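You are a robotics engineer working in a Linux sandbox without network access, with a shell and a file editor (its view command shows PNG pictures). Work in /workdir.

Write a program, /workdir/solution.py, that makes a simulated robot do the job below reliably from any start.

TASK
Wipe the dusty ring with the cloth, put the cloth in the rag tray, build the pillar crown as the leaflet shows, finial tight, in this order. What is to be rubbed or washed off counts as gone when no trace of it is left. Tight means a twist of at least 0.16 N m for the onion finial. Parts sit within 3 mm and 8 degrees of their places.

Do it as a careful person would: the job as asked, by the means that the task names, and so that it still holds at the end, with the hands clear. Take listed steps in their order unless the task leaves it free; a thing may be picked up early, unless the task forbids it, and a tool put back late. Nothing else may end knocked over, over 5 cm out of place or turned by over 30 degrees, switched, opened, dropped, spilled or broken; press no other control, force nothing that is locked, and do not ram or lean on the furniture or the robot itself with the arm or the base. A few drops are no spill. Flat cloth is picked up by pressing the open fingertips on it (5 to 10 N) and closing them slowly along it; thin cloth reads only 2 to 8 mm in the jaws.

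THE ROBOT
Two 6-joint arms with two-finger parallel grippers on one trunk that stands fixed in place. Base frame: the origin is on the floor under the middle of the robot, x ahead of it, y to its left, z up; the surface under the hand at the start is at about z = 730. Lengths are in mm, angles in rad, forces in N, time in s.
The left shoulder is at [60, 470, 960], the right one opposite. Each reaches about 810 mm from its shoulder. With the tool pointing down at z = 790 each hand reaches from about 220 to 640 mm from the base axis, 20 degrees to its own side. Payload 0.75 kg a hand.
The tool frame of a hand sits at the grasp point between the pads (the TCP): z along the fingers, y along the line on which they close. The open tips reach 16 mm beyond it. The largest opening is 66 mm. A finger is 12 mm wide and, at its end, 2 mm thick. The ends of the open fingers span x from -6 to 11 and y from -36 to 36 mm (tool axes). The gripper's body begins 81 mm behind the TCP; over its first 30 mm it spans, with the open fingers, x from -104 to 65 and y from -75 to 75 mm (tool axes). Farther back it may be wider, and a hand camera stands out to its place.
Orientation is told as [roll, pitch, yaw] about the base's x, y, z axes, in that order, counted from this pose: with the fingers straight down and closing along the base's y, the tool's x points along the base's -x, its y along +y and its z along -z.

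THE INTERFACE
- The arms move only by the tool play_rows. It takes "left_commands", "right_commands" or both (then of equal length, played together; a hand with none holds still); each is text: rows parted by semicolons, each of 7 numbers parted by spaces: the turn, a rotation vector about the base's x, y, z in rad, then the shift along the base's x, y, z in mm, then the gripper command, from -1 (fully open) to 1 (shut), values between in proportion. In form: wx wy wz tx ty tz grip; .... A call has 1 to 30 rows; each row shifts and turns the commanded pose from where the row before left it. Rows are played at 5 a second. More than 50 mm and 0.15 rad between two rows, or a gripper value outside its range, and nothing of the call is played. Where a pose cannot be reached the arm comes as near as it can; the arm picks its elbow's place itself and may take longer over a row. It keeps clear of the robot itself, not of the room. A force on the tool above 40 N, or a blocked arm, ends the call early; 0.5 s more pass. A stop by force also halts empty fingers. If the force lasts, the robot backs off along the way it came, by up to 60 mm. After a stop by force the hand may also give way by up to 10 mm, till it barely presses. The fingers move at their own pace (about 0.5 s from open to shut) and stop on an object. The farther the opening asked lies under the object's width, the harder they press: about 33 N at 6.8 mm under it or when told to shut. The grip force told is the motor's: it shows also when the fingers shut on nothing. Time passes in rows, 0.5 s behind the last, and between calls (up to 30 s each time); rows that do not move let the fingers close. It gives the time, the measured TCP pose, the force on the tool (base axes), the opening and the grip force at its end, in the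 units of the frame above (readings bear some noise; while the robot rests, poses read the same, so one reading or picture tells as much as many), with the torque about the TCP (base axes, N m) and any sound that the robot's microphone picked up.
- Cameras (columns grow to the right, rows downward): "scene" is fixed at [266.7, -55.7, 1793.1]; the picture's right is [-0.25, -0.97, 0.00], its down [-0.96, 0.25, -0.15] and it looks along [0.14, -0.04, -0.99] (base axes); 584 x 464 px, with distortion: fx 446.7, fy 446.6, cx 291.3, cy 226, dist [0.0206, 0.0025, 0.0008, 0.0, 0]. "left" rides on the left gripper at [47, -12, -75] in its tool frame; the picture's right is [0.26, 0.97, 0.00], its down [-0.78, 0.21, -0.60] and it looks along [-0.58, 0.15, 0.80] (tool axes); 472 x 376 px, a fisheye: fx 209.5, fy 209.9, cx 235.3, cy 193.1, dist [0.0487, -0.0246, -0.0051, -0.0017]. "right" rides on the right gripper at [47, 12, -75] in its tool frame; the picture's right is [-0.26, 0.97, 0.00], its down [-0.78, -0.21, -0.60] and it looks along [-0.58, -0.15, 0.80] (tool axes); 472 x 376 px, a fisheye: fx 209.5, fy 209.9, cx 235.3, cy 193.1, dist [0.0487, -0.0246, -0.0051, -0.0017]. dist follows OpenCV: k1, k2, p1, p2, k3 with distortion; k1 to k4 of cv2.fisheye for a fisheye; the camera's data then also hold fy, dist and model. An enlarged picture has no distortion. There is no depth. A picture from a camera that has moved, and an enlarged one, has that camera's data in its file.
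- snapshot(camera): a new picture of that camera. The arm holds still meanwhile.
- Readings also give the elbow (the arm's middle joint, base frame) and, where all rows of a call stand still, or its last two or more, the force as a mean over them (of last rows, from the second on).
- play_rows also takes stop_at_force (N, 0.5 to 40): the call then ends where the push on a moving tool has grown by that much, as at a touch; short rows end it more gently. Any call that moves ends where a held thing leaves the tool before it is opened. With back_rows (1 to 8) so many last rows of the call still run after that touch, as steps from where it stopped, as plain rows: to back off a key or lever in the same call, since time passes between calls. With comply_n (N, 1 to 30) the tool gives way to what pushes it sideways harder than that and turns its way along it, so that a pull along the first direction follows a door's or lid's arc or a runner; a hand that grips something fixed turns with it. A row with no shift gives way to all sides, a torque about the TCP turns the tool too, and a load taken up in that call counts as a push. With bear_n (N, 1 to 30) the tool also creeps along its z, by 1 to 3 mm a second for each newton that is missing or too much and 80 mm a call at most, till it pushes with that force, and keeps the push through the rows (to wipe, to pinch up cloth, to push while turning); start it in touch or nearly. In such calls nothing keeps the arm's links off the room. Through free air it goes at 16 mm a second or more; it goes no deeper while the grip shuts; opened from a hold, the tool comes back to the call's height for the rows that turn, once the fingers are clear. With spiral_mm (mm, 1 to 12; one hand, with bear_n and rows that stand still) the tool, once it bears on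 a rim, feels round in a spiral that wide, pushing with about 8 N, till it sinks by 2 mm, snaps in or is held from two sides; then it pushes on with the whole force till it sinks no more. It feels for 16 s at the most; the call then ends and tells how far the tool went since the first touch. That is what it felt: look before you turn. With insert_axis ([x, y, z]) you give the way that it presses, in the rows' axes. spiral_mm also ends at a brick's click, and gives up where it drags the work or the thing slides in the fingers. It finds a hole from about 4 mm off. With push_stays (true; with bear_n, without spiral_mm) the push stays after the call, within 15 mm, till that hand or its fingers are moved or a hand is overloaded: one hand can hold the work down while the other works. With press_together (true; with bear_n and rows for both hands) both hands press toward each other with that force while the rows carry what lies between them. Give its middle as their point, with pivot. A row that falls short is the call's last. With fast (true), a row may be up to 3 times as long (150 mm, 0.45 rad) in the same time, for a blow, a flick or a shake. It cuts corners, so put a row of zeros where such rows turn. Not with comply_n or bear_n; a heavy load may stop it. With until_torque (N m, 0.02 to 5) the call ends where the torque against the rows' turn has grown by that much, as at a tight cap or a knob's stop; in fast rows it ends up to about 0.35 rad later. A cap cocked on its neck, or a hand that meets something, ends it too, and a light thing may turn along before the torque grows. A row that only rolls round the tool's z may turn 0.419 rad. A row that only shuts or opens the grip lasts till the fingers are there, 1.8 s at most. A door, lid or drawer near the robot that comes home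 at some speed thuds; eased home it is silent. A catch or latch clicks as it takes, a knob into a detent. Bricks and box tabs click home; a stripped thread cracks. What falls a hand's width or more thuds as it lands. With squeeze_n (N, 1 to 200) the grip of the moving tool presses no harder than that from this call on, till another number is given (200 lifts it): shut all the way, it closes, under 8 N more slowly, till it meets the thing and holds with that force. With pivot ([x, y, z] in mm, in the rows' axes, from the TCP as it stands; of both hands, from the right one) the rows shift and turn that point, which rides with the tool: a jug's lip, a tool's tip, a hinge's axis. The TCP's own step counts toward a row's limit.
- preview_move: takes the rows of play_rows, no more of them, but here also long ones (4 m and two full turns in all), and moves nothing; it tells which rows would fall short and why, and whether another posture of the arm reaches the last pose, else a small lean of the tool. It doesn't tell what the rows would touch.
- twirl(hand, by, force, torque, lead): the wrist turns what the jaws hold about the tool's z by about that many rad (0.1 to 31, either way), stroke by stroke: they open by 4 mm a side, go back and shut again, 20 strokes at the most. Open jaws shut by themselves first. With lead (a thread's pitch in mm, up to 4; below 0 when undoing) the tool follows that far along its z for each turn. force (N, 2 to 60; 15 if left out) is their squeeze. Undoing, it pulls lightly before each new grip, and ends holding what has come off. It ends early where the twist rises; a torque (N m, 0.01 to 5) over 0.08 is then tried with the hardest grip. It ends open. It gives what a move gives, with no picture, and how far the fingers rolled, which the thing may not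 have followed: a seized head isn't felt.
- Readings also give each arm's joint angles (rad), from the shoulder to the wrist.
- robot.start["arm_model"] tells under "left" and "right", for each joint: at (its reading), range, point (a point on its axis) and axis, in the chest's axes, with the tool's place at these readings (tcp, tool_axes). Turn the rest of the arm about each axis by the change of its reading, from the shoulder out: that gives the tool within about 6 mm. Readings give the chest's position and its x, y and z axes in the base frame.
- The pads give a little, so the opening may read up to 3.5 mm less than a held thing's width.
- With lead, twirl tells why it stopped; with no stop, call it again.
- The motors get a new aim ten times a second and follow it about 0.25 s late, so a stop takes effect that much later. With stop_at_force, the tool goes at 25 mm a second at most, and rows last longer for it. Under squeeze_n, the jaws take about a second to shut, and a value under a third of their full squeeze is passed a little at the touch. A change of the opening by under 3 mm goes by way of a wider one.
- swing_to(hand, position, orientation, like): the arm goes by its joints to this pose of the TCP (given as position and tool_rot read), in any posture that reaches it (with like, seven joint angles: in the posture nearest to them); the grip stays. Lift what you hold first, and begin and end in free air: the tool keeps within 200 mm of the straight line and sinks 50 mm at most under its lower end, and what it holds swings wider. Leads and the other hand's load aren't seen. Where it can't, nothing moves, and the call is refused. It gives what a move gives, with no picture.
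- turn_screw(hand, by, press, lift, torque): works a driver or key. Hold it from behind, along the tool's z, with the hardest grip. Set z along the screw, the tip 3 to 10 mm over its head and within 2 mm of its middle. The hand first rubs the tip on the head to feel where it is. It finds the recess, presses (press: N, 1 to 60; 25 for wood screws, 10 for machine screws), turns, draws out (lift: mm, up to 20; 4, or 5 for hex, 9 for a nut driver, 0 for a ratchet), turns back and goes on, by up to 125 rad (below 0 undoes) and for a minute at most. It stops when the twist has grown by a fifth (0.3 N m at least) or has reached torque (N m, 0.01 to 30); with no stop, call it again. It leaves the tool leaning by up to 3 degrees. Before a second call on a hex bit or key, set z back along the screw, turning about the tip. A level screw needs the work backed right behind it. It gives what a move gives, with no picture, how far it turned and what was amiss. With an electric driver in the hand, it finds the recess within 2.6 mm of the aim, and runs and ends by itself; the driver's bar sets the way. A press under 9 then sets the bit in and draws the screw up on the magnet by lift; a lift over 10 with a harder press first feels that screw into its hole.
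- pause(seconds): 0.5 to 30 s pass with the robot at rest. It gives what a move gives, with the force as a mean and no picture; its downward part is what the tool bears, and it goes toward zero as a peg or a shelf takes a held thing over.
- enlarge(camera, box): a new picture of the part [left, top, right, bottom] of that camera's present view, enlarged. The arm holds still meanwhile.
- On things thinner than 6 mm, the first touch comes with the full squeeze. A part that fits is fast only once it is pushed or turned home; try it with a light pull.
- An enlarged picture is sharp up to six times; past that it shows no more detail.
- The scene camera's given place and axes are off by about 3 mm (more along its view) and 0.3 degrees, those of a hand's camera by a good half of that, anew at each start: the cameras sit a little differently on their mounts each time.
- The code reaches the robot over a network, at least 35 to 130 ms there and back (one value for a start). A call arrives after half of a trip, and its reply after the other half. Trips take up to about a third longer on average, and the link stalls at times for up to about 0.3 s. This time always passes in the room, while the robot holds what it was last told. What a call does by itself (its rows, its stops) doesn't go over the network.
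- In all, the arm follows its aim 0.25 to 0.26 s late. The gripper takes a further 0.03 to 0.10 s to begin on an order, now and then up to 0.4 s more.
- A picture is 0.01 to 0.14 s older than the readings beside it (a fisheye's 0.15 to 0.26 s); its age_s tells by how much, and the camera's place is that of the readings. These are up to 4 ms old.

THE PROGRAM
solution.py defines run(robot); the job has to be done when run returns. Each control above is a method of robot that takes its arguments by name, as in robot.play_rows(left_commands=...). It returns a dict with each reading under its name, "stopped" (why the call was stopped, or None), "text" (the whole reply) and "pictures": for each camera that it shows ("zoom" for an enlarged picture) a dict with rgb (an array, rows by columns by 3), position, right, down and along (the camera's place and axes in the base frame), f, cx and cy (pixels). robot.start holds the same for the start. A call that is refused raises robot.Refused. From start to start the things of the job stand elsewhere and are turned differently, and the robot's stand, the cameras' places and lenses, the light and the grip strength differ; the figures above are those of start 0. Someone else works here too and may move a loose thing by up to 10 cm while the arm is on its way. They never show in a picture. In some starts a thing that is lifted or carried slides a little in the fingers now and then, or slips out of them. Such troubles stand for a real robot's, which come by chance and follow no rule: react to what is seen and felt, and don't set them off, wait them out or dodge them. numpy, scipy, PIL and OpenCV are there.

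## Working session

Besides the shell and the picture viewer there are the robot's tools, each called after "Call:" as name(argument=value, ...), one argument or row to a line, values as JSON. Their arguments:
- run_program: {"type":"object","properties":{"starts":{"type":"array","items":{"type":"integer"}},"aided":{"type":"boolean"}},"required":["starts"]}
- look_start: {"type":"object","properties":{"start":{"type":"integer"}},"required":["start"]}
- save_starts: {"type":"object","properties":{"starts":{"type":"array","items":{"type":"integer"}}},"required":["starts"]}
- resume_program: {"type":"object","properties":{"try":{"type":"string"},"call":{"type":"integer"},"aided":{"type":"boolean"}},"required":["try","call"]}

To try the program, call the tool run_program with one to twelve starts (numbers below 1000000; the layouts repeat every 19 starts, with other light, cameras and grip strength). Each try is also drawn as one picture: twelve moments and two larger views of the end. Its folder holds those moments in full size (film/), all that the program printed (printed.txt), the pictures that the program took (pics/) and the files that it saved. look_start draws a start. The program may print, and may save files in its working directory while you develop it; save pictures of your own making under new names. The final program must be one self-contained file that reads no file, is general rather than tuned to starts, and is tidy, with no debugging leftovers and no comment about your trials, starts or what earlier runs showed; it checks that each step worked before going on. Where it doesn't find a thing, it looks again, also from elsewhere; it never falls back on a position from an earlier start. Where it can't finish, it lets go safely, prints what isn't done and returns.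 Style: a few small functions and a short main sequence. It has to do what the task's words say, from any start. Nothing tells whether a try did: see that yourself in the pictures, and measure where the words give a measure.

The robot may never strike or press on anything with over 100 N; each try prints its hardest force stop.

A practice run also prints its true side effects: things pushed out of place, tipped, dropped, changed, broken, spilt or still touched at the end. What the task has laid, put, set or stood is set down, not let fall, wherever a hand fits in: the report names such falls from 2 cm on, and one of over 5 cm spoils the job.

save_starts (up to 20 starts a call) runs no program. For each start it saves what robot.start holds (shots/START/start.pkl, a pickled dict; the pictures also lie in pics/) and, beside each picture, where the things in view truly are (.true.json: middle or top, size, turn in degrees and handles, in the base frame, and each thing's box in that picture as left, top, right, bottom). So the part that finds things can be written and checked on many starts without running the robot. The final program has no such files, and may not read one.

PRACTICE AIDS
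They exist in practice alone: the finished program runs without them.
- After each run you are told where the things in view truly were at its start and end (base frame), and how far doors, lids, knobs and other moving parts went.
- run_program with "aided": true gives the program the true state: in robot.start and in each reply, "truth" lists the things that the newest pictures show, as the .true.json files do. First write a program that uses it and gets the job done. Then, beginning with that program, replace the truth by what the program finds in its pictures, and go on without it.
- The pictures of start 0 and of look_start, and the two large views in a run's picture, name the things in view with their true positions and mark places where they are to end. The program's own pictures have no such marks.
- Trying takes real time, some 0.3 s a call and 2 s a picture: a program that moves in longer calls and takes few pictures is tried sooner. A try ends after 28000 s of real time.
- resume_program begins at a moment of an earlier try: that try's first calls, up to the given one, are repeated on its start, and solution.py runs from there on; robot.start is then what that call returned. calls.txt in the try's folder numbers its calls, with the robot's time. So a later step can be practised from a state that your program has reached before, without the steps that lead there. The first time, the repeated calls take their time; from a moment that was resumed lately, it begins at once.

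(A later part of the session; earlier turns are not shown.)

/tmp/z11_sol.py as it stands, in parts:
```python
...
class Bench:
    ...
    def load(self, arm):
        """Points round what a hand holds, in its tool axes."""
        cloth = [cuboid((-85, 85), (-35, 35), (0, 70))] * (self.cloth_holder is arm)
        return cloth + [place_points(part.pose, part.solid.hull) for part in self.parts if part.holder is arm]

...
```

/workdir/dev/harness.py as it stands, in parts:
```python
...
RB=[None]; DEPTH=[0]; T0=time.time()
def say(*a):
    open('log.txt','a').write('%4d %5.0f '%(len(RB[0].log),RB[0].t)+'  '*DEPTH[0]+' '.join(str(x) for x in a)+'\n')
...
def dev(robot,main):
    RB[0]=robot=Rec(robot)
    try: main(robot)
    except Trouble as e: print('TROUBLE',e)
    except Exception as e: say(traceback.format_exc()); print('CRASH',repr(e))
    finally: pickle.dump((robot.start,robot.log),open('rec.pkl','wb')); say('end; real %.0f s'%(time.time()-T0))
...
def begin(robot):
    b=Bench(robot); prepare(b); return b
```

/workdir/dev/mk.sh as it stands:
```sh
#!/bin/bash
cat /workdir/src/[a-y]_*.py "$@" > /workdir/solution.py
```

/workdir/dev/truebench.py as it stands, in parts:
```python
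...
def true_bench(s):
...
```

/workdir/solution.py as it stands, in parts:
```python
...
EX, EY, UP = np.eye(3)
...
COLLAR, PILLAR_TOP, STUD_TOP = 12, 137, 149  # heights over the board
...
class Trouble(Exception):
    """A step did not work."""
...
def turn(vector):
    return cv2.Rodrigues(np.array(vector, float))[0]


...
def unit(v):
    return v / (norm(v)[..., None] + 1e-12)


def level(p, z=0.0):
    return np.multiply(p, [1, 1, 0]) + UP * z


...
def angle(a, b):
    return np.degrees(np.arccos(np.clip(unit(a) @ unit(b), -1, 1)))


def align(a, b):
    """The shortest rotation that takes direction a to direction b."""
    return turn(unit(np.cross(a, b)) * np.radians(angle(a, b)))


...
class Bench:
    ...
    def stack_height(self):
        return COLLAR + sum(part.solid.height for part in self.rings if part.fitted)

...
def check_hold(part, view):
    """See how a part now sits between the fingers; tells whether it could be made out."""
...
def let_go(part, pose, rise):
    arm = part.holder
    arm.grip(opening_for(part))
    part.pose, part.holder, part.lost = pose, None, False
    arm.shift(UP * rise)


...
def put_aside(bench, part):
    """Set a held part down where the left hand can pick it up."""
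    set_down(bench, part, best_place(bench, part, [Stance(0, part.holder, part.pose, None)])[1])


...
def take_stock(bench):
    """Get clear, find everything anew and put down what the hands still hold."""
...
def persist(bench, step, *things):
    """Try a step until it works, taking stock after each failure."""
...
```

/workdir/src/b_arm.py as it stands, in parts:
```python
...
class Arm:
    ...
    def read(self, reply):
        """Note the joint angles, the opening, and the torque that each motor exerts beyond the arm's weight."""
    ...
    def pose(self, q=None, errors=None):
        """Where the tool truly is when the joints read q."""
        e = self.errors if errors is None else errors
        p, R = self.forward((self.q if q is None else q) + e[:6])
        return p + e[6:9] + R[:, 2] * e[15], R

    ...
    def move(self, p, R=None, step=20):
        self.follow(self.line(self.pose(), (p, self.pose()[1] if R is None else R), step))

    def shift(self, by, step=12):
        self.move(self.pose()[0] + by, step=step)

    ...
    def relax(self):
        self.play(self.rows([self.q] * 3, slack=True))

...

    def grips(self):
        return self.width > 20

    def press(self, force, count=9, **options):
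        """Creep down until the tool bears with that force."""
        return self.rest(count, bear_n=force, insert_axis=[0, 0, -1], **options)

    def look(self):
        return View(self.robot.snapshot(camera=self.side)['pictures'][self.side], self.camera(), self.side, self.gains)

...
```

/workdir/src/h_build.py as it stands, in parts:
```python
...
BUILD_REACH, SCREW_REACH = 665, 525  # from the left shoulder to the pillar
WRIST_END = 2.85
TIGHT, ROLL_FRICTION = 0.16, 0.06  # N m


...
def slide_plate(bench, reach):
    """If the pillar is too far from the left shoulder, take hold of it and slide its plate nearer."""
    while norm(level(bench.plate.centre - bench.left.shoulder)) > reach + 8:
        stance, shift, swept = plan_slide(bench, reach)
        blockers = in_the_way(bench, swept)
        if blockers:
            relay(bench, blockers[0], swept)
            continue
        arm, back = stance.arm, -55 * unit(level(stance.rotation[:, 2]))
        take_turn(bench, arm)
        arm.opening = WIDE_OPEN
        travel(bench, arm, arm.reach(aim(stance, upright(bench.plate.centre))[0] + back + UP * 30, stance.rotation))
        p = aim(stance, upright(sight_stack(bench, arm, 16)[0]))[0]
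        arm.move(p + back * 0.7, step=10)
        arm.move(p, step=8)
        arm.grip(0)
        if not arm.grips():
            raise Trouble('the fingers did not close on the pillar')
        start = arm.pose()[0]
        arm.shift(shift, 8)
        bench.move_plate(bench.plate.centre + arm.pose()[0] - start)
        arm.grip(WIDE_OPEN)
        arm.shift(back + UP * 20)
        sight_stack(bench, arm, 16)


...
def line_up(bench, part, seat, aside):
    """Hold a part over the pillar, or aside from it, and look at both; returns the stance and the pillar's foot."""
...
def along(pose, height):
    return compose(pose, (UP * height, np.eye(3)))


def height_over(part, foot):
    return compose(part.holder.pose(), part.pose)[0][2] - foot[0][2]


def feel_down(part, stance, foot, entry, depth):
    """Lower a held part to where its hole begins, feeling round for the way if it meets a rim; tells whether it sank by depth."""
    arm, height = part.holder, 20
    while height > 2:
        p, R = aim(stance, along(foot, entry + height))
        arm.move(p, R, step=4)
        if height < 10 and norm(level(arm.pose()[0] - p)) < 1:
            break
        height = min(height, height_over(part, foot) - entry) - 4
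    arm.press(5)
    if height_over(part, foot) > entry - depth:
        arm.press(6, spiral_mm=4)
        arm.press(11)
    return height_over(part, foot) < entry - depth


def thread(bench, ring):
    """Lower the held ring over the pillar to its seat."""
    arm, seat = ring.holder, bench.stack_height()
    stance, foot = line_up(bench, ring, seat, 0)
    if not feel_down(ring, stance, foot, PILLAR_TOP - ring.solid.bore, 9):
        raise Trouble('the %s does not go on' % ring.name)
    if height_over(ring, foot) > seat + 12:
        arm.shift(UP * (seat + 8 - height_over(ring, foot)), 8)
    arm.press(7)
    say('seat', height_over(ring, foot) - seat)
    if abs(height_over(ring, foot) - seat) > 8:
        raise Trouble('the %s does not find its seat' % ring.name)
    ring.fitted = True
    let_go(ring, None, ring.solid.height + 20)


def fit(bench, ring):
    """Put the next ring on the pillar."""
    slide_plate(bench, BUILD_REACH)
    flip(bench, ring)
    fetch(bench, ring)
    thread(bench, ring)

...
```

```bash
cd /workdir && grep -c "press 6 {'spiral" runs/046_*/log.txt; grep -n "thread" runs/046_start411/log.txt | head; awk '/thread/{n++} n>=2 && n<=3' runs/046_start411/log.txt | grep -v "^ *[0-9]* *[0-9]* *\(fit r\| zoom\)" | cut -c1-220 | head -60
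```

```text
runs/046_start400/log.txt:3
runs/046_start401/log.txt:1
runs/046_start402/log.txt:3
runs/046_start407/log.txt:2
runs/046_start409/log.txt:4
runs/046_start410/log.txt:2
runs/046_start411/log.txt:4
runs/046_start412/log.txt:3
runs/046_start414/log.txt:4
runs/046_start415/log.txt:1
runs/046_start416/log.txt:3
runs/046_start417/log.txt:0
46: 102   226   thread dusty ring
72: 126   285   thread first band
98: 149   325   thread globe
128: 176   374   thread second band
175: 229   487   thread bright ring
 126   285   thread first band
 131   294     move l [572.1  71.1 925.8] err [ 0.2  0.3 -3.2] calls 1 E [-0.7  2.1 -1.7  0.2  0.2  0.1] w 34.5
 132   296     move l [572.1  71.1 918.5] err [ 2.  -1.1 -1. ] calls 1 E [-0.4  2.4  1.8  0.1 -0.3  0.1] w 34.5
 133   297     move l [572.1  71.2 913.5] err [ 1.8 -0.6  3. ] calls 1 E [ 0.6 -3.9  1.2 -0.1 -0.4 -0. ] w 34.5
 134   299     move l [572.1  71.2 909.5] err [-2.1  1.5 -5.8] calls 1 E [ 0.5  1.3  1.8 -0.1 -0.3 -0. ] w 34.5
 135   301     press 5 {} went [  1.4  -1.  -10. ] E [ 0.3  2.5  2.1  0.1 -0.3  0. ] w 34.5 []
 136   304     move l [571.4  71.7 812.7] err [0.7 0.1 1.4] calls 1 E [ 0.2  2.5  2.   0.1 -0.   0.1] w 34.5
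 137   307     press 7 {} went [-0.   0.3 -9.9] E [ 0.3  5.   1.2  0.1 -0.2  0. ] w 34.5 []
 137   307     seat -0.49724977003836557
 139   310     move l [570.2  72.7 830.5] err [ 0.5 -0.8  5.2] calls 1 E [-0.  -4.3 -2.2 -0.   0.3 -0. ] w 54.3
 139   310 fit globe
 139   310   slide_plate 665
 139   310   flip globe
 139   310   pick globe cost 1.9 left tilt 41 az -130
 142   318     move l [327.8  18.5 828.9] err [-0.6  0.8  0.2] calls 1 E [ 0.3  2.2  1.7  0.1 -0.3  0. ] w 65.5
 145   322     move l [328.   19.  776.5] err [-1.2 -0.5 -3.7] calls 1 E [ 0.4  2.5 -1.1  0.1 -0.3  0. ] w 65.5
 147   325     move l [327.2  17.4 802.2] err [-0.8 -1.1  0.8] calls 1 E [-0.1 -4.5 -0.1 -0.1  0.3 -0. ] w 52.8
 149   325   thread globe
 154   336     move l [571.5  69.9 931.6] err [ 0.5 -1.3 -2.5] calls 1 E [-0.3 -3.9  1.3  0.1 -0.4  0. ] w 52.8
 155   337     move l [571.6  69.9 925.1] err [0.2 0.7 3.4] calls 1 E [-0.2 -4.1  1.2  0.1 -0.3  0.1] w 52.8
 156   339     move l [571.6  69.9 921.1] err [ 0.   1.3 -0.2] calls 1 E [ 0.1  2.2  1.3 -0.  -0.1 -0. ] w 52.8
 157   340     move l [571.6  69.9 916.8] err [-1.4 -0.2 -2.9] calls 1 E [ 0.1  1.6 -2.3 -0.1  0.4 -0. ] w 52.8
 158   343     press 5 {} went [ 3.3 -2.2 -8.3] E [ 0.1  3.2  1.2  0.1 -0.5  0.1] w 52.8 []
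 159   345     STOP stopped in row 7 (left hand): it sank and bears again, or is held from two sides; the commanded pose is now the measured one
 159   345     TEXT the left tool went since the first touch: [-0.2, 0.6, -5.3]
 160   346     press 6 {'spiral_mm': 4} went [-0.6  0.5 -5.6] E [-0.1 -0.3 -0.9  0.   0.4  0. ] w 52.8 []
 161   348     press 11 {} went [ 3.3 -1.9 -0.6] E [-0.   5.   2.3  0.  -0.6  0. ] w 52.8 []
 162   351     move l [576.3  66.1 834.5] err [11.  -6.4 58.8] calls 1 E [ 0.8 17.   7.4 -0.  -0.5  0. ] w 51.8
 163   353     press 7 {} went [ -9.8   7.1 -62.7] E [ 0.1  3.6  2.   0.  -0.3  0. ] w 51.0 []
 163   353     seat 4.1559550814226895
 165   357     move l [575.7  68.4 889.5] err [0.  0.7 0.3] calls 1 E [-0.  -4.4 -2.4 -0.1  0.3 -0.1] w 65.9
 165   357 fit second band
 165   357   slide_plate 665
 165   357   flip second band
 165   357   pick second band cost 1.8 left tilt 45 az -160
 169   368     move l [322.1 105.9 789. ] err [ 0.3  1.4 -1.9] calls 1 E [ 0.3  2.4  1.7 -0.1 -0.3 -0.1] w 54.7
 172   370     move l [322.5 105.7 764.1] err [-0.5  1.6 -0.5] calls 1 E [ 0.3  2.4 -1.4  0.1 -0.3 -0. ] w 54.7
 174   374     move l [322.  106.  793.3] err [ 0.1 -1.9  2.8] calls 1 E [-0.1 -4.4  0.9 -0.1  0.3  0. ] w 34.5
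```

```bash
cd /workdir && grep -n "spiral\|stopped\|40 N" runs/047_start427/calls.txt | cut -c1-200 | head -30; sed -n 75,100p src/d_solid*; cat dev/truebench.py
```

```text
WIDE_CUP, NARROW_CUP = WIDE_RING.upside_down(), NARROW_RING.upside_down()
BAND = mirrored([(17.4, 0), (18.15, 1), (18.35, 2.7), (18.15, 4.3), (17.4, 5.3), (18.15, 6.3), (18.35, 8)], 16, 10, 0.8)
GLOBE = mirrored([*arc(27.45, 22, -53.3, -12.4, 6), (26.3, 18.6), (28.25, 22)], 44, 22, 0.92)
FINIAL = Solid([(0, 0), (26.6, 0), (26.6, 3.1), (13.9, 3.1), (13.9, 12.8), *arc(21.2, 31.6, -54, 46, 9),
                (9, 51), (5.6, 55), (3.7, 59.5), (2, 66), (0, 67)], 31, 0.8)
LYING_TILTS = {BAND: [90], GLOBE: [45, 60, 76], FINIAL: [102], NARROW_CUP: [69], WIDE_CUP: [55]}  # degrees from upright


def evidence(view, points, tangents, shifts):
    """For each shift of the curves: their length on the picture's edges, less a toll on the rest, and their length in sight."""
    u = view.project(points)
    t = unit(view.project(points + 0.1 * tangents) - u)
    rays = unit(points - view.eye) * norm(points.mean(0) - view.eye)
    weight = 1 / np.exp(-(norm(rays[:, None] - rays) / 2.8) ** 2).sum(1)
    at = view.project(points + shifts[:, None])
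    seen = view.shows(at)
    at = np.clip(np.rint(at), 0, view.size - 1).astype(int)
    grain = view.grain[at[..., 1], at[..., 0]]
    agree = grain[..., 0] * (t[:, 1] ** 2 - t[:, 0] ** 2) - grain[..., 1] * 2 * t[:, 0] * t[:, 1]
    return ((agree - 0.3) * seen) @ weight, seen @ weight


def grid(reach, step, *directions):
    ticks = np.arange(-reach, reach + 0.01, step)
    return np.stack(np.meshgrid(*[ticks] * len(directions)), -1).reshape(-1, len(directions)) @ np.array(directions)

exec(open('/workdir/dev/load.py').read())
import time
def random_bench(s):
    r=np.random.default_rng(s); b=true_bench(s%19); c=np.array([r.choice([413,463,463,460]),r.choice([10,10,60,110,110,160,160]),0.])
    b.board=b.board._replace(centre=c); b.cloth=b.cloth._replace(centre=c+[90,-421,0])
    b.tray=b.tray._replace(centre=c+([-80,-190,0] if r.random()<.6 else [r.uniform(-92,-5),r.uniform(-195,-90),0]),yaw=r.normal(0,.04))
    while 1:
        b.plate=b.plate._replace(centre=c+[r.uniform(60,136),r.uniform(-145,135),0],yaw=r.uniform(0,1.57))
        if gap_to(b.tray,box_corners(b.plate,0)).min()>12 and gap_to(b.plate,box_corners(b.tray,0)).min()>12 and gap_to(b.board,box_corners(b.plate,0)).max()<8: break
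    for p in b.parts: p.pose=None
    for p in b.parts:
        for k in range(9999):
            q=c+([r.uniform(55,180),r.uniform(-285,-135),0] if p is b.finial and s%6 and k<50 else [r.uniform(-163,185),r.uniform(-75,280),0])
            if min(gap_to(x,q) for x in [b.tray,b.plate]+[o.block() for o in b.loose()])>p.solid.radius+18: p.pose=upright(q); break
    return b
def true_bench(s):
    if s>=1000: return random_bench(s)
    b=Bench(Fake(s)); T=truth_at(s); g=lambda n:[t for t in T if n in t['name']]
    B={}
    for k in [s]+[x for x in range(300,360) if x%19==s]:
        for c in ['scene','left','right']:
            for th in json.load(open(f'shots/{k}/pics/000_{c}.true.json'))['things']:
                if 'centre' in th: B.setdefault(th['name'],{})[tuple(th['centre'])]=th
    g=lambda n:[t for k in B if n in k for t in B[k].values()]
    yaw=lambda t:np.radians(t.get('turn',t.get('yaw_deg',t.get('turn_deg',0))))
    t=g('board')[0]; b.board=Block(level(t['centre']),BOARD_SIZE,np.pi/2,0,BOARD)
    t=g('tray')[0]; b.tray=Block(level(t['centre']),TRAY_SIZE,yaw(t),0,767)
    t=g('plate')[0]; b.plate=Block(level(t['centre']),PLATE_SIZE,yaw(t),0,752)
    t=g('cloth')[0]; b.cloth=Block(level(t['centre']),(170,170),0,0,770)
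    for p,t in zip(b.parts,[g('dusty')[0],g('band')[0],g('globe')[0],g('band')[-1],g('bright')[0],g('finial')[0]]): p.pose=upright(t['centre'])
    return b
if __name__=='__main__':
  print(truth_at(0)[0])
  for s in range(19):
    b=true_bench(s); o=[]; t0=time.time()
    for p in b.rings:
        st=grasp_for(b,b.left,p,BUILD_TILTS); o.append('%4.1f'%st.cost)
        if p is b.rings[4]: o.append('R%4.1f'%grasp_for(b,b.right,p,BUILD_TILTS).cost)
        seat=b.stack_height()
        blocks = [block for block in obstacles(b,p) if norm(level(block.centre - b.plate.centre)) > 5]
        st=best_stance(b,b.left,upright(b.plate.centre,BOARD+seat),[st.hold or ideal_hold(p,45)],opening_for(p),blocks,164-seat); o.append('(%4.1f)'%st.cost)
        p.fitted=True; p.pose=upright(b.plate.centre,BOARD+seat)
    print(s,round(norm(level(b.plate.centre-b.left.shoulder))),*o,'fin R %.1f'%grasp_for(b,b.right,b.finial,ANY_TILTS).cost,round(time.time()-t0,1))
```

```bash
cd /workdir && cp -r src /tmp/src_bak_ctx12 && python - <<'E'
import re
p='src/h_build.py'; s=open(p).read()
s=s.replace('''        arm.press(6, spiral_mm=4)
        arm.press(11)
    return height_over(part, foot) < entry - depth

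''','''        arm.press(6, spiral_mm=4)
        arm.press(9)
        arm.relax()
        check_hold(part, arm.look())
    return height_over(part, foot) < entry - depth


def run_along(ring, foot, goal):
    """Slide a held ring along the pillar in short steps, setting it straight where it binds; tells whether it got to goal."""
    arm = ring.holder
    for _ in range(5):
        (p, R), way = arm.pose(), goal - height_over(ring, foot)
        axis = R @ ring.pose[1][:, 2]
        say('run_along', '%.1f' % way, 'lean %.1f' % angle(axis, foot[1][:, 2]))
        if way < 0 and angle(axis, foot[1][:, 2]) > COCKED:
            break
        for rise in np.linspace(0, way, int(abs(way) / 22) + 2):
            arm.move(p + UP * rise, align(axis, foot[1][:, 2]) @ R, step=8)
            if abs(arm.pose()[0][2] - p[2] - rise) > 11:
                break
        else:
            return True
        arm.relax()
        check_hold(ring, arm.look())
    return False

''')
s=s.replace('''    if not feel_down(ring, stance, foot, PILLAR_TOP - ring.solid.bore, 9):
        raise Trouble('the %s does not go on' % ring.name)
    if height_over(ring, foot) > seat + 12:
        arm.shift(UP * (seat + 8 - height_over(ring, foot)), 8)
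    arm.press(7)
    say('seat', height_over(ring, foot) - seat)
    if abs(height_over(ring, foot) - seat) > 8:
        raise Trouble('the %s does not find its seat' % ring.name)
    ring.fitted = True
    let_go(ring, None, ring.solid.height + 20)
''','''    entered = feel_down(ring, stance, foot, PILLAR_TOP - ring.solid.bore, 9)
    if entered and (height_over(ring, foot) < seat + 12 or run_along(ring, foot, seat + 8)):
        arm.press(7)
        say('seat', height_over(ring, foot) - seat)
        ring.fitted = abs(height_over(ring, foot) - seat) < 8
    if not ring.fitted:
        run_along(ring, foot, STUD_TOP + 12)
        raise Trouble('the %s does not find its seat' % ring.name)
    let_go(ring, None, ring.solid.height + 20)
''')
s=s.replace("WRIST_END = 2.85\n","WRIST_END = 2.85\nCOCKED = 14  # degrees against the pillar, from which pushing a ring would only wedge it\n")
s=s.replace("        if not arm.grips():\n            raise Trouble('the fingers did not close on the pillar')","        if not arm.grips(20):\n            raise Trouble('the fingers did not close on the pillar')")
open(p,'w').write(s)
p='src/b_arm.py'; s=open(p).read()
s=s.replace('''    def grips(self):
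        return self.width > 20
''','''    def grips(self, width=27):
        return self.width > width
''')
open(p,'w').write(s)
E
cat > dev/z12.py <<'E'
def trial(b,ring,rng):
    arm=ring.holder; seat=b.stack_height()+24
    stance,foot=line_up(b,ring,seat,0); entry=PILLAR_TOP-ring.solid.bore
    th,ph,off=rng.choice([3,5,7,9]),rng.choice([0,90,90,90,180,270]),rng.normal(0,1.5,3)*[1,1,0]
    f=unit(level(stance.rotation[:,2])); S=turn(turn(UP*np.radians(ph))@f*np.radians(th))
    top=along(foot,PILLAR_TOP)[0]; bad=(top+S@(foot[0]-top)+off,S@foot[1])
    ok=feel_down(ring,stance,bad,entry,9); h=height_over(ring,foot)
    n=len(RB[0].log); down=ok and (h<seat+12 or run_along(ring,foot,seat+8)); m=len(RB[0].log)
    up=run_along(ring,foot,STUD_TOP+12)
    say('RESULT',ring.name,th,ph,off,'felt',ok,'h %.0f'%h,'down',down,m-n,'up',up,len(RB[0].log)-m,'w',arm.width)
def main(robot):
    b=begin(robot); rng=np.random.default_rng(int(abs(robot.start['left_position'][0]*1000)))
    persist(b,slide_plate,BUILD_REACH)
    for ring,n in ((b.rings[1],6),(b.rings[2],5),(b.rings[0],2)):
        for k in range(n):
            try:
                persist(b,fetch,ring); trial(b,ring,rng)
            except Trouble as e:
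                say('FAILED',e); take_stock(b)
        if ring.holder: put_aside(b,ring)
def run(robot): dev(robot,main)
E
dev/mk.sh dev/harness.py dev/z12.py && python -c "import ast;ast.parse(open('solution.py').read())" && grep -n "FAILED\|TROUBLE" -B6 runs/049_start411/log.txt | cut -c1-200 | tail -50; nproc
```

```text
200- 226   433   fit r28h44 q0.45 [326.4  16.5 744.4] moved [-0.2 -1.5  2.4] lean [-0.4 -0.2] vs true [2.2 3.4 2.4] tilt 0
201- 227   435   move l [328.7  19.3 830.2] err [0.8 0.5 2.3] calls 1 E [ 0.3  2.2 -0.3 -0.1 -0.4 -0.1] w 66.2
202- 228   435   fit r28h44 q0.45 [327.1  16.6 744.7] moved [0.8 0.2 0.3] lean [-0.6 -0.4] vs true [2.9 3.5 2.7] tilt 0
203- 229   435    zoom q0.44 [327.3  16.4 744.8] moved [ 0.2 -0.2  0.1] lean [-0.7 -0.5] vs true [3.  3.2 2.8] tilt 0
204- 230   438   move l [329.4  19.2 776.7] err [-0.5  0.7 -0.5] calls 1 E [ 0.4  2.3 -1.2  0.1 -0.3  0.1] w 66.2
205- 232   442   STOP stopped in row 6 (left hand): the held thing left the tool; the commanded pose is now the measured one
206: 233   443   TROUBLE stopped in row 6 (left hand): the held thing left the tool; the commanded pose is now the measured one
2
```

```bash
cd /workdir && grep -n "no way to move" runs/049_*/log.txt | cut -c1-120; for r in 049_start44 049_start427; do f=runs/$r/log.txt; n=$(grep -n "FAILED no way" $f | head -1 | cut -d: -f1); [ -n "$n" ] && { echo == $r; sed -n "$((n-40)),${n}p" $f | grep -v "move l\|move r" | cut -c1-170 | tail -24; }; done
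```

```text
runs/049_start2/log.txt:343: 273   570   TROUBLE no way to move the globe
runs/049_start2/log.txt:353: 289   621   TROUBLE no way to move the globe
runs/049_start2/log.txt:363: 305   670   TROUBLE no way to move the globe
runs/049_start2/log.txt:373: 321   718   TROUBLE no way to move the globe
runs/049_start2/log.txt:383: 337   767   TROUBLE no way to move the globe
runs/049_start2/log.txt:384: 337   767 FAILED no way to move the globe
runs/049_start2/log.txt:394: 353   815   TROUBLE no way to move the globe
runs/049_start427/log.txt:228: 408   926   TROUBLE no way to move the first band
runs/049_start427/log.txt:231: 441   997   TROUBLE no way to move the first band
runs/049_start427/log.txt:234: 473  1066   TROUBLE no way to move the first band
runs/049_start427/log.txt:237: 508  1143   TROUBLE no way to move the first band
runs/049_start427/log.txt:240: 540  1214   TROUBLE no way to move the first band
runs/049_start427/log.txt:241: 540  1214 FAILED no way to move the first band
runs/049_start427/log.txt:244: 573  1289   TROUBLE no way to move the first band
runs/049_start44/log.txt:408: 327   657   TROUBLE no way to move the globe
== 049_start427
 359   827 fit r18h16 q0.21 [568.2  26.1 801.1] moved [-5.4  0.2 -0.2] lean [ 3.1 -1. ] vs true [20.6 -4.   8.1] tilt 1
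 360   827  zoom q0.03 [568.9  26.  801.2] moved [ 0.7 -0.1  0.1] lean [ 3.2 -0.6] vs true [21.3 -4.   8.2] tilt 1
 360   827 BOUND h 57.2 lean(tool) [ 0.3  3.2 -0.5] E [ 0.7 -1.3 -2.   0.2  0.2  0.1] w 28.4 true [(762.0, 0), (801.0, 1)] [0]
 367   836 fit r18h16 q0.20 [574.7  22.2 803.7] moved [ 2.9 -2.6  2.2] lean [-3.7  2. ] vs true [26.2 -6.5 12.7] tilt 0
 367   836 fit r18h16 q0.23 [582.3  22.3 805.7] moved [10.5 -2.5  4.1] lean [-1.9  0.9] vs true [34.1 -6.5 14.7] tilt 0
 368   836  zoom q0.07 [580.9  22.7 805.5] moved [-1.4  0.3 -0.1] lean [ 0.1 -0.3] vs true [32.9 -6.4 14.5] tilt 0
 368   836 BOUND h 61.5 lean(tool) [-0.1  0.3  0.1] E [ 0.3 -1.  -0.8  0.1 -0.1  0.1] w 27.6 true [(762.0, 0), (799.0, 0)] [0]
 374   850 RESULT first band 7 90 soft felt True lag 0 down None up (0, '')
 374   850 take_stock
 380   889   survey
 408   926   TROUBLE no way to move the first band
 408   926 take_stock
 413   962   survey
 441   997   TROUBLE no way to move the first band
 441   997 take_stock
 446  1031   survey
 473  1066   TROUBLE no way to move the first band
 473  1066 take_stock
 478  1102   survey
 508  1143   TROUBLE no way to move the first band
 508  1143 take_stock
 513  1179   survey
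 540  1214   TROUBLE no way to move the first band
 540  1214 FAILED no way to move the first band
```

Call:
run_program(
  starts=[411,414,427,44,2,13,402,409],
  aided=true,
)

```text
start 411: the program ran to its end; ended at 674 s after 263 calls; force stops 0; side effects: crown band1 is still touched; picture: runs/050_start411/film.png
truly, at the start (base frame, mm): cloth middle [552.0, -411.0, 741.0]; dusty ring middle [422.0, 60.0, 754.0], turned -108.0 degrees; rag tray top [439.0, -176.0, 746.0], turned -90.0 degrees; pillar plate middle [571.0, 65.0, 816.0], turned 62.0 degrees; brass band middle [317.0, 102.0, 750.0], turned -39.0 degrees; ribbed globe middle [324.0, 13.0, 764.0], turned 136.0 degrees; brass band middle [562.0, 246.0, 750.0], turned 57.0 degrees; bright ring middle [487.0, 204.0, 754.0], turned 13.0 degrees; onion finial middle [606.0, -174.0, 775.0], turned 38.0 degrees; rag tray middle [439.0, -176.0, 754.0], turned -90.0 degrees; green job board middle [465.0, 19.0, 736.0], turned -90.0 degrees
truly, at the end (base frame, mm): cloth middle [552.0, -411.0, 741.0]; dusty ring middle [423.0, 60.0, 754.0], turned -108.0 degrees; rag tray top [439.0, -176.0, 746.0], turned -90.0 degrees; pillar plate middle [567.0, 72.0, 816.0], turned 61.0 degrees; brass band middle [318.0, 102.0, 750.0], turned -39.0 degrees; ribbed globe middle [324.0, 13.0, 764.0], turned 136.0 degrees; brass band middle [268.0, 627.0, 1013.0], turned 167.0 degrees; bright ring middle [439.0, 230.0, 754.0], turned 12.0 degrees; onion finial middle [606.0, -174.0, 775.0], turned 38.0 degrees
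TROUBLE no way to move the first band

start 414: the program ran to its end; ended at 930 s after 435 calls; force stops 0; side effects: none; picture: runs/050_start414/film.png
truly, at the start (base frame, mm): cloth middle [552.0, -311.0, 741.0]; dusty ring middle [392.0, 95.0, 754.0], turned 81.0 degrees; rag tray top [383.0, -80.0, 746.0], turned -90.0 degrees; pillar plate middle [580.0, 73.0, 816.0], turned -154.0 degrees; brass band middle [300.0, 145.0, 750.0], turned 117.0 degrees; ribbed globe middle [576.0, 292.0, 764.0], turned -103.0 degrees; brass band middle [477.0, 200.0, 750.0], turned -23.0 degrees; bright ring middle [339.0, 273.0, 754.0], turned 116.0 degrees; onion finial middle [597.0, -187.0, 771.0], turned -48.0 degrees; green job board middle [463.0, 110.0, 736.0], turned -90.0 degrees; rag tray middle [383.0, -80.0, 754.0], turned -90.0 degrees
truly, at the end (base frame, mm): cloth middle [552.0, -311.0, 741.0]; dusty ring middle [461.0, 186.0, 754.0], turned -95.0 degrees; rag tray top [383.0, -80.0, 746.0], turned -90.0 degrees; pillar plate middle [588.0, 61.0, 816.0], turned -150.0 degrees; brass band middle [301.0, 145.0, 750.0], turned 117.0 degrees; ribbed globe middle [460.0, 311.0, 764.0], turned -109.0 degrees; bright ring middle [340.0, 273.0, 754.0], turned 116.0 degrees; onion finial middle [598.0, -189.0, 771.0], turned -49.0 degrees; green job board middle [464.0, 109.0, 736.0], turned -90.0 degrees; rag tray middle [383.0, -80.0, 754.0], turned -90.0 degrees; leaflet middle [775.0, 132.0, 863.0], turned -90.0 degrees

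start 427: the program ran to its end; ended at 640 s after 275 calls; force stops 0; side effects: crown band0 is still touched; picture: runs/050_start427/film.png
truly, at the start (base frame, mm): cloth middle [552.0, -411.0, 741.0]; dusty ring middle [363.0, 237.0, 754.0], turned 70.0 degrees; rag tray top [366.0, -118.0, 746.0], turned -180.0 degrees; pillar plate middle [569.0, -79.0, 816.0], turned -114.0 degrees; brass band middle [642.0, 217.0, 750.0], turned -159.0 degrees; ribbed globe middle [488.0, 274.0, 764.0], turned -179.0 degrees; brass band middle [532.0, 65.0, 750.0], turned 177.0 degrees; bright ring middle [378.0, 107.0, 754.0], turned -24.0 degrees; onion finial middle [520.0, -221.0, 775.0], turned 159.0 degrees; green job board middle [457.0, 16.0, 736.0], turned -91.0 degrees
truly, at the end (base frame, mm): cloth middle [552.0, -411.0, 741.0]; dusty ring middle [363.0, 237.0, 754.0], turned 70.0 degrees; rag tray top [366.0, -118.0, 746.0], turned -180.0 degrees; pillar plate middle [525.0, 56.0, 816.0], turned -113.0 degrees; brass band middle [265.0, 641.0, 1024.0], turned -74.0 degrees; ribbed globe middle [488.0, 274.0, 764.0], turned -179.0 degrees; brass band middle [560.0, 166.0, 750.0], turned -163.0 degrees; bright ring middle [379.0, 107.0, 754.0], turned -24.0 degrees; onion finial middle [520.0, -221.0, 775.0], turned 159.0 degrees
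TROUBLE no way to move the first band

start 44: the program ran to its end; ended at 807 s after 392 calls; force stops 0; side effects: crown vase is still touched; picture: runs/050_start44/film.png
truly, at the start (base frame, mm): cloth middle [552.0, -311.0, 741.0]; dusty ring middle [462.0, 187.0, 754.0], turned -167.0 degrees; rag tray top [376.0, -89.0, 746.0], turned -90.0 degrees; pillar plate middle [570.0, 52.0, 816.0], turned -36.0 degrees; brass band middle [323.0, 294.0, 750.0], turned -84.0 degrees; ribbed globe middle [611.0, 271.0, 764.0], turned 51.0 degrees; brass band middle [559.0, 190.0, 750.0], turned -160.0 degrees; bright ring middle [371.0, 48.0, 754.0], turned 78.0 degrees; onion finial middle [588.0, -121.0, 775.0], turned -70.0 degrees; rag tray middle [376.0, -89.0, 754.0], turned -90.0 degrees; green job board middle [457.0, 101.0, 736.0], turned -90.0 degrees
truly, at the end (base frame, mm): cloth middle [552.0, -311.0, 741.0]; dusty ring middle [462.0, 186.0, 754.0], turned -167.0 degrees; rag tray top [377.0, -89.0, 746.0], turned -90.0 degrees; pillar plate middle [581.0, 43.0, 816.0], turned -35.0 degrees; brass band middle [358.0, 225.0, 750.0], turned -88.0 degrees; ribbed globe middle [261.0, 640.0, 1031.0], turned -100.0 degrees; brass band middle [559.0, 190.0, 750.0], turned -160.0 degrees; bright ring middle [371.0, 48.0, 754.0], turned 78.0 degrees; onion finial middle [588.0, -121.0, 775.0], turned -70.0 degrees
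TROUBLE no way to move the globe

start 2: the program ran to its end; ended at 838 s after 430 calls; force stops 0; side effects: none; picture: runs/050_start2/film.png
truly, at the start (base frame, mm): cloth middle [502.0, -261.0, 741.0]; dusty ring middle [395.0, 283.0, 754.0], turned 12.0 degrees; rag tray top [333.0, -30.0, 746.0], turned -90.0 degrees; pillar plate middle [525.0, 112.0, 816.0], turned 100.0 degrees; brass band middle [383.0, 99.0, 750.0], turned 84.0 degrees; ribbed globe middle [345.0, 380.0, 764.0], turned 90.0 degrees; brass band middle [484.0, 214.0, 750.0], turned -87.0 degrees; bright ring middle [448.0, 449.0, 751.0], turned 141.0 degrees; onion finial middle [481.0, -30.0, 775.0], turned 111.0 degrees; rag tray middle [333.0, -30.0, 754.0], turned -90.0 degrees; green job board middle [413.0, 160.0, 736.0], turned -90.0 degrees
truly, at the end (base frame, mm): cloth middle [502.0, -261.0, 741.0]; dusty ring middle [463.0, 362.0, 754.0], turned -110.0 degrees; rag tray top [334.0, -30.0, 746.0], turned -90.0 degrees; pillar plate middle [546.0, 98.0, 816.0], turned 99.0 degrees; brass band middle [541.0, 384.0, 750.0], turned -68.0 degrees; ribbed globe middle [413.0, 190.0, 764.0], turned 37.0 degrees; brass band middle [485.0, 213.0, 750.0], turned -87.0 degrees; bright ring middle [449.0, 450.0, 751.0], turned 141.0 degrees; onion finial middle [482.0, -31.0, 775.0], turned 111.0 degrees; green job board middle [414.0, 159.0, 736.0], turned -90.0 degrees; leaflet middle [775.0, 173.0, 863.0], turned -100.0 degrees; rag tray middle [334.0, -30.0, 754.0], turned -90.0 degrees

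start 13: the program ran to its end; ended at 644 s after 228 calls; force stops 0; side effects: crown band1 is still touched; picture: runs/050_start13/film.png
truly, at the start (base frame, mm): cloth middle [552.0, -311.0, 741.0]; dusty ring middle [439.0, 101.0, 754.0], turned -68.0 degrees; rag tray top [390.0, -51.0, 746.0], turned 5.0 degrees; pillar plate middle [596.0, 143.0, 816.0], turned 88.0 degrees; brass band middle [466.0, 236.0, 750.0], turned 60.0 degrees; ribbed globe middle [627.0, 321.0, 764.0], turned -75.0 degrees; brass band middle [388.0, 343.0, 750.0], turned -2.0 degrees; bright ring middle [315.0, 256.0, 754.0], turned -137.0 degrees; onion finial middle [616.0, -111.0, 775.0], turned 71.0 degrees; rag tray middle [390.0, -51.0, 754.0], turned 5.0 degrees; green job board middle [461.0, 117.0, 736.0], turned -91.0 degrees
truly, at the end (base frame, mm): cloth middle [552.0, -311.0, 741.0]; dusty ring middle [439.0, 101.0, 754.0], turned -68.0 degrees; rag tray top [390.0, -51.0, 746.0], turned 5.0 degrees; pillar plate middle [602.0, 140.0, 816.0], turned 88.0 degrees; brass band middle [401.0, 162.0, 750.0], turned 59.0 degrees; ribbed globe middle [627.0, 321.0, 764.0], turned -75.0 degrees; brass band middle [264.0, 642.0, 1023.0], turned -62.0 degrees; bright ring middle [315.0, 256.0, 754.0], turned -137.0 degrees; onion finial middle [616.0, -111.0, 775.0], turned 71.0 degrees
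TROUBLE no way to move the first band

start 402: the program ran to its end; ended at 890 s after 429 calls; force stops 0; side effects: none; picture: runs/050_start402/film.png
truly, at the start (base frame, mm): cloth middle [552.0, -411.0, 741.0]; dusty ring middle [417.0, -51.0, 754.0], turned -76.0 degrees; rag tray top [383.0, -180.0, 746.0], turned -90.0 degrees; pillar plate middle [598.0, -131.0, 816.0], turned 94.0 degrees; brass band middle [313.0, 121.0, 750.0], turned 9.0 degrees; ribbed globe middle [578.0, 172.0, 764.0], turned -170.0 degrees; brass band middle [446.0, 130.0, 750.0], turned 90.0 degrees; bright ring middle [625.0, 90.0, 754.0], turned 78.0 degrees; onion finial middle [532.0, -245.0, 775.0], turned -16.0 degrees; rag tray middle [383.0, -180.0, 754.0], turned -90.0 degrees
truly, at the end (base frame, mm): cloth middle [552.0, -411.0, 741.0]; dusty ring middle [365.0, 7.0, 754.0], turned -169.0 degrees; rag tray top [383.0, -180.0, 746.0], turned -90.0 degrees; pillar plate middle [518.0, 21.0, 816.0], turned 94.0 degrees; brass band middle [313.0, 121.0, 750.0], turned 9.0 degrees; ribbed globe middle [540.0, 208.0, 764.0], turned -133.0 degrees; brass band middle [409.0, 209.0, 750.0], turned 72.0 degrees; bright ring middle [625.0, 90.0, 754.0], turned 78.0 degrees; onion finial middle [532.0, -245.0, 775.0], turned -17.0 degrees; green job board middle [463.0, 10.0, 736.0], turned -90.0 degrees; rag tray middle [383.0, -180.0, 754.0], turned -90.0 degrees; leaflet middle [823.0, -9.0, 863.0], turned -81.0 degrees

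start 409: the program ran to its end; ended at 934 s after 442 calls; force stops 0; side effects: none; picture: runs/050_start409/film.png
truly, at the start (base frame, mm): cloth middle [502.0, -411.0, 741.0]; dusty ring middle [285.0, 28.0, 754.0], turned -132.0 degrees; rag tray top [333.0, -180.0, 746.0], turned -90.0 degrees; pillar plate middle [546.0, -89.0, 816.0], turned 102.0 degrees; brass band middle [571.0, 100.0, 750.0], turned 55.0 degrees; ribbed globe middle [381.0, -12.0, 764.0], turned -132.0 degrees; brass band middle [430.0, 282.0, 750.0], turned 115.0 degrees; bright ring middle [384.0, 177.0, 754.0], turned -91.0 degrees; onion finial middle [539.0, -227.0, 775.0], turned -54.0 degrees; rag tray middle [333.0, -180.0, 754.0], turned -90.0 degrees; green job board middle [413.0, 10.0, 736.0], turned -90.0 degrees
truly, at the end (base frame, mm): cloth middle [502.0, -411.0, 741.0]; dusty ring middle [375.0, 102.0, 754.0], turned -114.0 degrees; rag tray top [334.0, -181.0, 746.0], turned -90.0 degrees; pillar plate middle [505.0, -14.0, 816.0], turned 99.0 degrees; brass band middle [541.0, 259.0, 750.0], turned 173.0 degrees; ribbed globe middle [530.0, 180.0, 764.0], turned -94.0 degrees; brass band middle [431.0, 281.0, 750.0], turned 115.0 degrees; onion finial middle [539.0, -228.0, 775.0], turned -54.0 degrees; green job board middle [414.0, 9.0, 736.0], turned -90.0 degrees; rag tray middle [334.0, -181.0, 754.0], turned -90.0 degrees
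TROUBLE stopped in row 20 (left hand): the held thing left the tool; the commanded pose is now the measured one
```

```bash
cd /workdir; for s in 411 414 427 44 2 13 402 409; do echo == $s; grep -h "RESULT\|FAILED\|TROUBLE" runs/050_start$s/log.txt | cut -c1-130 | awk '!/down True [0-9] up True [0-9] /'; done; grep -h RESULT runs/050_*/log.txt | wc -l
```

```text
== 411
  96   190 RESULT first band 3 90 [ 0.7 -0.5  0. ] felt True h 15 down True 0 up True 27 w 34.4
 131   263 RESULT first band 3 90 [ 0.3  1.5 -0. ] felt False h 131 down False 0 up True 3 w 34.7
 153   333   TROUBLE no way to move the first band
 175   402   TROUBLE no way to move the first band
 197   470   TROUBLE no way to move the first band
 219   538   TROUBLE no way to move the first band
 241   605   TROUBLE no way to move the first band
 241   605 FAILED no way to move the first band
 263   674   TROUBLE no way to move the first band
== 414
 259   523 RESULT globe 5 90 [0.9 0.1 0. ] felt True h 126 down False 0 up True 3 w 52.1
 390   819 RESULT dusty ring 9 90 [ 3.2 -2.2 -0. ] felt False h 113 down False 0 up True 4 w 58.5
== 427
 104   267 RESULT first band 5 90 [ 0.7  1.1 -0. ] felt False h 129 down False 0 up True 3 w 34.5
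 162   360 RESULT first band 5 180 [-1.2 -0.9  0. ] felt False h 133 down False 0 up True 3 w 32.5
 181   402   TROUBLE no way to move the first band
 199   445   TROUBLE no way to move the first band
 217   487   TROUBLE no way to move the first band
 235   530   TROUBLE no way to move the first band
 253   575   TROUBLE no way to move the first band
 253   575 FAILED no way to move the first band
 275   640   TROUBLE no way to move the first band
== 44
 126   263 RESULT first band 9 90 [1.8 0.8 0. ] felt True h 127 down False 0 up True 3 w 34.9
 168   343 RESULT first band 5 270 [ 0.8 -1.   0. ] felt True h 31 down True 0 up True 12 w 35.0
 248   484 RESULT globe 9 90 [-1.5 -2.3 -0. ] felt True h 127 down False 0 up True 3 w 52.4
 251   486 FAILED the globe has shifted in the fingers
 289   564   TROUBLE stopped in row 6 (left hand): the held thing left the tool; the commanded pose is now the measured one
 352   715 RESULT globe 9 90 [-0.  -3.1 -0. ] felt False h 130 down False 0 up True 3 w 52.1
 371   764 FAILED the pillar is out of reach
 392   807   TROUBLE no way to move the globe
== 2
 295   559 RESULT globe 9 90 [-1.4 -2.6  0. ] felt True h 127 down False 0 up True 3 w 52.2
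== 13
  47   127   TROUBLE the first band is not where it was
  96   237 RESULT first band 9 90 [-0.5  2.  -0. ] felt False h 130 down False 0 up True 3 w 34.5
 120   309   TROUBLE no way to move the first band
 141   376   TROUBLE no way to move the first band
 161   440   TROUBLE no way to move the first band
 183   508   TROUBLE no way to move the first band
 205   575   TROUBLE no way to move the first band
 205   575 FAILED no way to move the first band
 228   644   TROUBLE no way to move the first band
== 402
  87   234 RESULT first band 5 90 [-1.3 -0.5 -0. ] felt True h 59 down False 0 up True 6 w 34.6
== 409
 103   263 RESULT first band 5 90 [ 2.1 -0.6 -0. ] felt False h 131 down False 0 up True 3 w 35.1
 209   469 RESULT first band 7 0 [-1.3 -2.2 -0. ] felt False h 134 down False 0 up True 3 w 34.8
 246   551 RESULT first band 3 0 [ 1.2 -4.3  0. ] felt False h 133 down False 0 up True 3 w 34.5
 281   631 RESULT globe 7 90 [ 0.4 -1.4  0. ] felt False h 133 down False 0 up True 3 w 52.1
 384   812 RESULT globe 7 90 [-0.4 -0.9  0. ] felt False h 129 down False 0 up True 3 w 52.0
 442   934   TROUBLE stopped in row 20 (left hand): the held thing left the tool; the commanded pose is now the measured one
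67
```

```bash
cd /workdir && cat dev/load.py; cat > /tmp/h1.py <<'E'
exec(open('/workdir/dev/truebench.py').read().split("if __name__")[0])
import re,pickle
np.set_printoptions(precision=1,suppress=True)
for run,s in (('050_start411',411),('050_start427',427),('050_start44',44),('050_start13',13),('049_start2',2)):
    L=open('runs/%s/log.txt'%run).read().split('\n')
    n=[i for i,l in enumerate(L) if 'no way to move' in l][0]
    z=[l for l in L[:n] if ' zoom q' in l and ('r28' in l or True)]
    k=[i for i,l in enumerate(L[:n]) if 'fit r18h16' in l or 'fit r28h44' in l][-1]
    print(run); print('\n'.join(l[:150] for l in L[k-1:k+5]))
    st,log=pickle.load(open('runs/%s/rec.pkl'%run,'rb'))
    l=L[k+1]; c=int(l.split()[0]); o=[x[2] for x in log[:c] if 'left_position' in x[2]][-1]
    b=true_bench(s%19); b.left.read(o); p,R=b.left.pose()
    m=re.search(r'q[\d.-]+ \[(.*?)\].*lean \[(.*?)\]',l); P=np.array(m[1].split(),float); le=np.radians(np.array(m[2].split(),float)); ax=np.r_[le,np.sqrt(1-le@le)]
    print('  hold (uncalibrated)',(P-p)@R,'tilt',angle(ax@R,-UP))
E
python /tmp/h1.py
```

```text
import glob,pickle,json,sys,os
os.chdir('/workdir')
for f in sorted(glob.glob('src/[a-y]_*.py')): exec(compile(open(f).read(),f,'exec'))
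np.set_printoptions(precision=2, suppress=True, linewidth=170)
class Fake:
    def __init__(s,n): s.start=pickle.load(open(f'shots/{n}/start.pkl','rb'))
def truth_at(s):
    t={}
    for c in ['scene','left','right']:
        for th in json.load(open(f'shots/{s%19}/pics/000_{c}.true.json'))['things']:
            if 'centre' in th: t[(th['name'],tuple(th['centre']))]=th
    return list(t.values())
def draw(v,P,s=2,col=(255,0,255),im=None,pose=None):
    if im is None: im=cv2.resize(v.rgb[...,::-1].astype(np.uint8),None,fx=s,fy=s,interpolation=cv2.INTER_CUBIC)
    for u in v.project(np.reshape(P,(-1,3)),pose):
        if np.abs(u).max()<3000: cv2.circle(im,(int(round((u[0]+.5)*s-.5)),int(round((u[1]+.5)*s-.5))),1 if s>1.5 else 0,col,-1)
    return im
def sheet(ims,cols,out='/tmp/a.png',sc=1):
    H=max(i.shape[0] for i in ims);W=max(i.shape[1] for i in ims); S=np.zeros((-(-len(ims)//cols)*H,cols*W,3),np.uint8)
    for k,i in enumerate(ims): S[k//cols*H:k//cols*H+i.shape[0],k%cols*W:k%cols*W+i.shape[1]]=i
    cv2.imwrite(out,cv2.resize(S,None,fx=sc,fy=sc,interpolation=cv2.INTER_AREA))
class Replay:
    def __init__(s,d):
        s.start,s.log=pickle.load(open(d+'/rec.pkl','rb'))
    def snapshot(s,camera): return s.log[0][2]
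    def enlarge(s,camera,box): return min((l for l in s.log if l[0]=='enlarge'),key=lambda l:np.abs(np.subtract(l[1]['box'],box)).sum())[2]
class Replay2:
    """replays a full call log; enlarge returns the nearest recorded box of that camera"""
    def __init__(s,d):
        s.start,s.log=pickle.load(open(d+'/rec.pkl','rb')); s.seq=[l for l in s.log if l[0]!='enlarge']
    def enlarge(s,camera,box): return min((l for l in s.log if l[0]=='enlarge' and l[1]['camera']==camera),key=lambda l:np.abs(np.subtract(l[1]['box'],box)).sum())[2]
    def __getattr__(s,n):
        def f(**k):
            if not s.seq: raise Trouble('log ended')
            l=s.seq.pop(0); assert l[0]==n,(l[0],n); return l[2]
        return f
class Replay3:
    """moves return the last reading before the next recorded snapshot"""
    def __init__(s,d):
        s.start,s.log=pickle.load(open(d+'/rec.pkl','rb')); s.snaps=[i for i,l in enumerate(s.log) if l[0]=='snapshot']; s.k=0
        if 'white_balance' in globals() and 'white_balance' not in open(d+'/solution.py').read():
            for side in ('left','right'):
                j=next(j for j,i in enumerate(s.snaps) if s.log[i][1]['camera']==side); s.snaps.insert(j,s.snaps[j])
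    def play_rows(s,**k):
        i=s.snaps[min(s.k,len(s.snaps)-1)]
        return dict(next(l[2] for l in s.log[i::-1] if l[0]=='play_rows'),stopped=None)
    def snapshot(s,camera):
        l=s.log[s.snaps[s.k]]; s.k+=1; assert l[1]['camera']==camera,(l[1],camera); return l[2]
    def enlarge(s,camera,box):
        i=s.snaps[s.k-1]; j=next((j for j in range(i,len(s.log)) if s.log[j][0]=='play_rows'),len(s.log))
        return min((l for l in s.log[i:j] if l[0]=='enlarge' and l[1]['camera']==camera),key=lambda l:np.abs(np.subtract(l[1]['box'],box)).sum())[2]
    def goto(s,n,b):
        """make call number n (1-based, a snapshot) the next one"""
        s.k=s.snaps.index(n-1); r=s.play_rows()
        for a in b.arms: a.read(r)
def replayed(d):
    R=Replay3(d); b=Bench(R); find_board(b,R.start['pictures']['scene'])
    for a in b.arms: calibrate(b,a)
    return b
050_start411
 127   252 fit r18h16 q0.17 [578.9  76.6 878.5] moved [2.3 1.4 5.9] lean [-0.5  0.9] vs true [6.9 5.8 6.5] tilt 30
 127   252 fit r18h16 q0.28 [571.5  76.4 876.4] moved [-5.2  1.2  3.8] lean [27.5 -6.4] vs true [3.3 4.5 3.4] tilt 30
 128   252  zoom q0.38 [570.5  76.8 876.8] moved [-1.   0.4  0.4] lean [27.9 -6.5] vs true [2.4 4.9 3.7] tilt 30
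 128   252 run_along 30.2 lean 30.0
 129   260 move l [571.7  75.9 892.5] err [-2.5 -5.2  4.9] calls 1 E [-0.6  3.1  1.4 -0.1  0.4 -0.1] w 34.7
 130   262 move l [571.7  75.9 907.6] err [-0.6 -1.5  2.9] calls 1 E [-0.3 -4.6  0.7  0.1 -0.3  0. ] w 34.7
  hold (uncalibrated) [12.4 20.1  8.9] tilt 77.89155163981124
050_start427
 158   350 fit r18h16 q0.13 [533.9  57.  877.2] moved [-2.1 -0.1  7.5] lean [6.2 8. ] vs true [4.8 1.1 7. ] tilt 32
 158   350 fit r18h16 q0.27 [544.5  59.1 877.7] moved [8.4 2.  8.1] lean [13.7  4.8] vs true [16.4  2.8  7.5] tilt 32
 159   350  zoom q0.17 [545.1  59.2 877.8] moved [0.6 0.1 0.1] lean [18.4  4.6] vs true [17.7  2.9  7.3] tilt 32
 159   350 run_along 27.6 lean 19.5
 160   357 move l [530.8  58.7 887.4] err [-1.1 -1.   2.8] calls 1 E [-0.1  2.9  1.8 -0.1  0.5 -0. ] w 32.5
 161   358 move l [530.8  58.7 901.2] err [ 0.1 -2.5 -1.8] calls 1 E [ 0.1 -4.1 -2.3  0.1  0.3  0. ] w 32.5
  hold (uncalibrated) [-3.4 -0.6 12.4] tilt 74.42827044883767
050_start44
 370   764   fit r28h44 q0.11 [532.5 348.2 782.7] moved [0.9 5.5 5.4] lean [-2.  -7.6] vs true [-2.3 20.3  2.5] tilt 48
 370   764   fit r28h44 q0.31 [532.2 348.3 790.1] moved [ 0.6  5.7 12.8] lean [-14.9 -43.6] vs true [-7.5  6.6  1.1] tilt 48
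 371   764    zoom q0.37 [530.5 346.9 788.2] moved [-1.7 -1.5 -1.9] lean [-10.7 -40.7] vs true [-7.6  6.3  1.1] tilt 48
 371   764 FAILED the pillar is out of reach
 371   764 take_stock
 376   780   move l [529.5 339.3 940. ] err [-1.4  1.  -0.6] calls 1 E [ 0.5 -4.4 -2.8  0.1  0.4 -0. ] w 49.9
  hold (uncalibrated) [ 4.   2.9 11.7] tilt 4.784779069451361
050_start13
  92   225 fit r18h16 q0.12 [605.7 140.  871.9] moved [-0.6  2.7  7.2] lean [  5.1 -16.6] vs true [2.4 2.7 0.5] tilt 32
  92   225 fit r18h16 q0.33 [604.  142.4 871.6] moved [-2.3  5.   6.9] lean [ 10.4 -29.3] vs true [ 1.5  3.3 -0.7] tilt 32
  93   225  zoom q0.41 [604.  142.8 872. ] moved [-0.   0.4  0.5] lean [  9.8 -28.7] vs true [ 1.4  3.8 -0.2] tilt 32
  93   225 run_along 31.0 lean 32.3
  94   234 move l [604.1 139.6 883.9] err [2.7 1.3 7.3] calls 1 E [-0.5  2.3  1.7  0.1  0.3  0.1] w 34.5
  95   235 move l [604.1 139.6 899.4] err [-0.4  0.  -0.5] calls 1 E [-0.  -4.7  1.2 -0.1  0.2 -0. ] w 34.5
  hold (uncalibrated) [15.  -4.1 12.1] tilt 74.42788199744228
049_start2
 241   499 TEXT stops so far: 2, the hardest at 40 N
 242   499 fit r28h44 q0.28 [552.2  97.5 867.9] moved [-6.3 -0.8  3.6] lean [13.5  2.8] vs true [4.4 3.6 0.2] tilt 14
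 243   499  zoom q0.36 [552.   97.9 868.2] moved [-0.2  0.3  0.3] lean [14.   2.2] vs true [4.3 3.7 0.5] tilt 14
 243   499 BOUND h 126.3 lean(tool) [-0.7 14.1 -0.6] E [-0.5 -0.  -1.3  0.1 -0.2  0.1] w 48.8 true [(889.0, 14)] [0]
 244   502 TEXT stops so far: 2, the hardest at 40 N
 245   504 TEXT stops so far: 2, the hardest at 40 N
  hold (uncalibrated) [7.6 5.8 5.1] tilt 79.31750820306665
```

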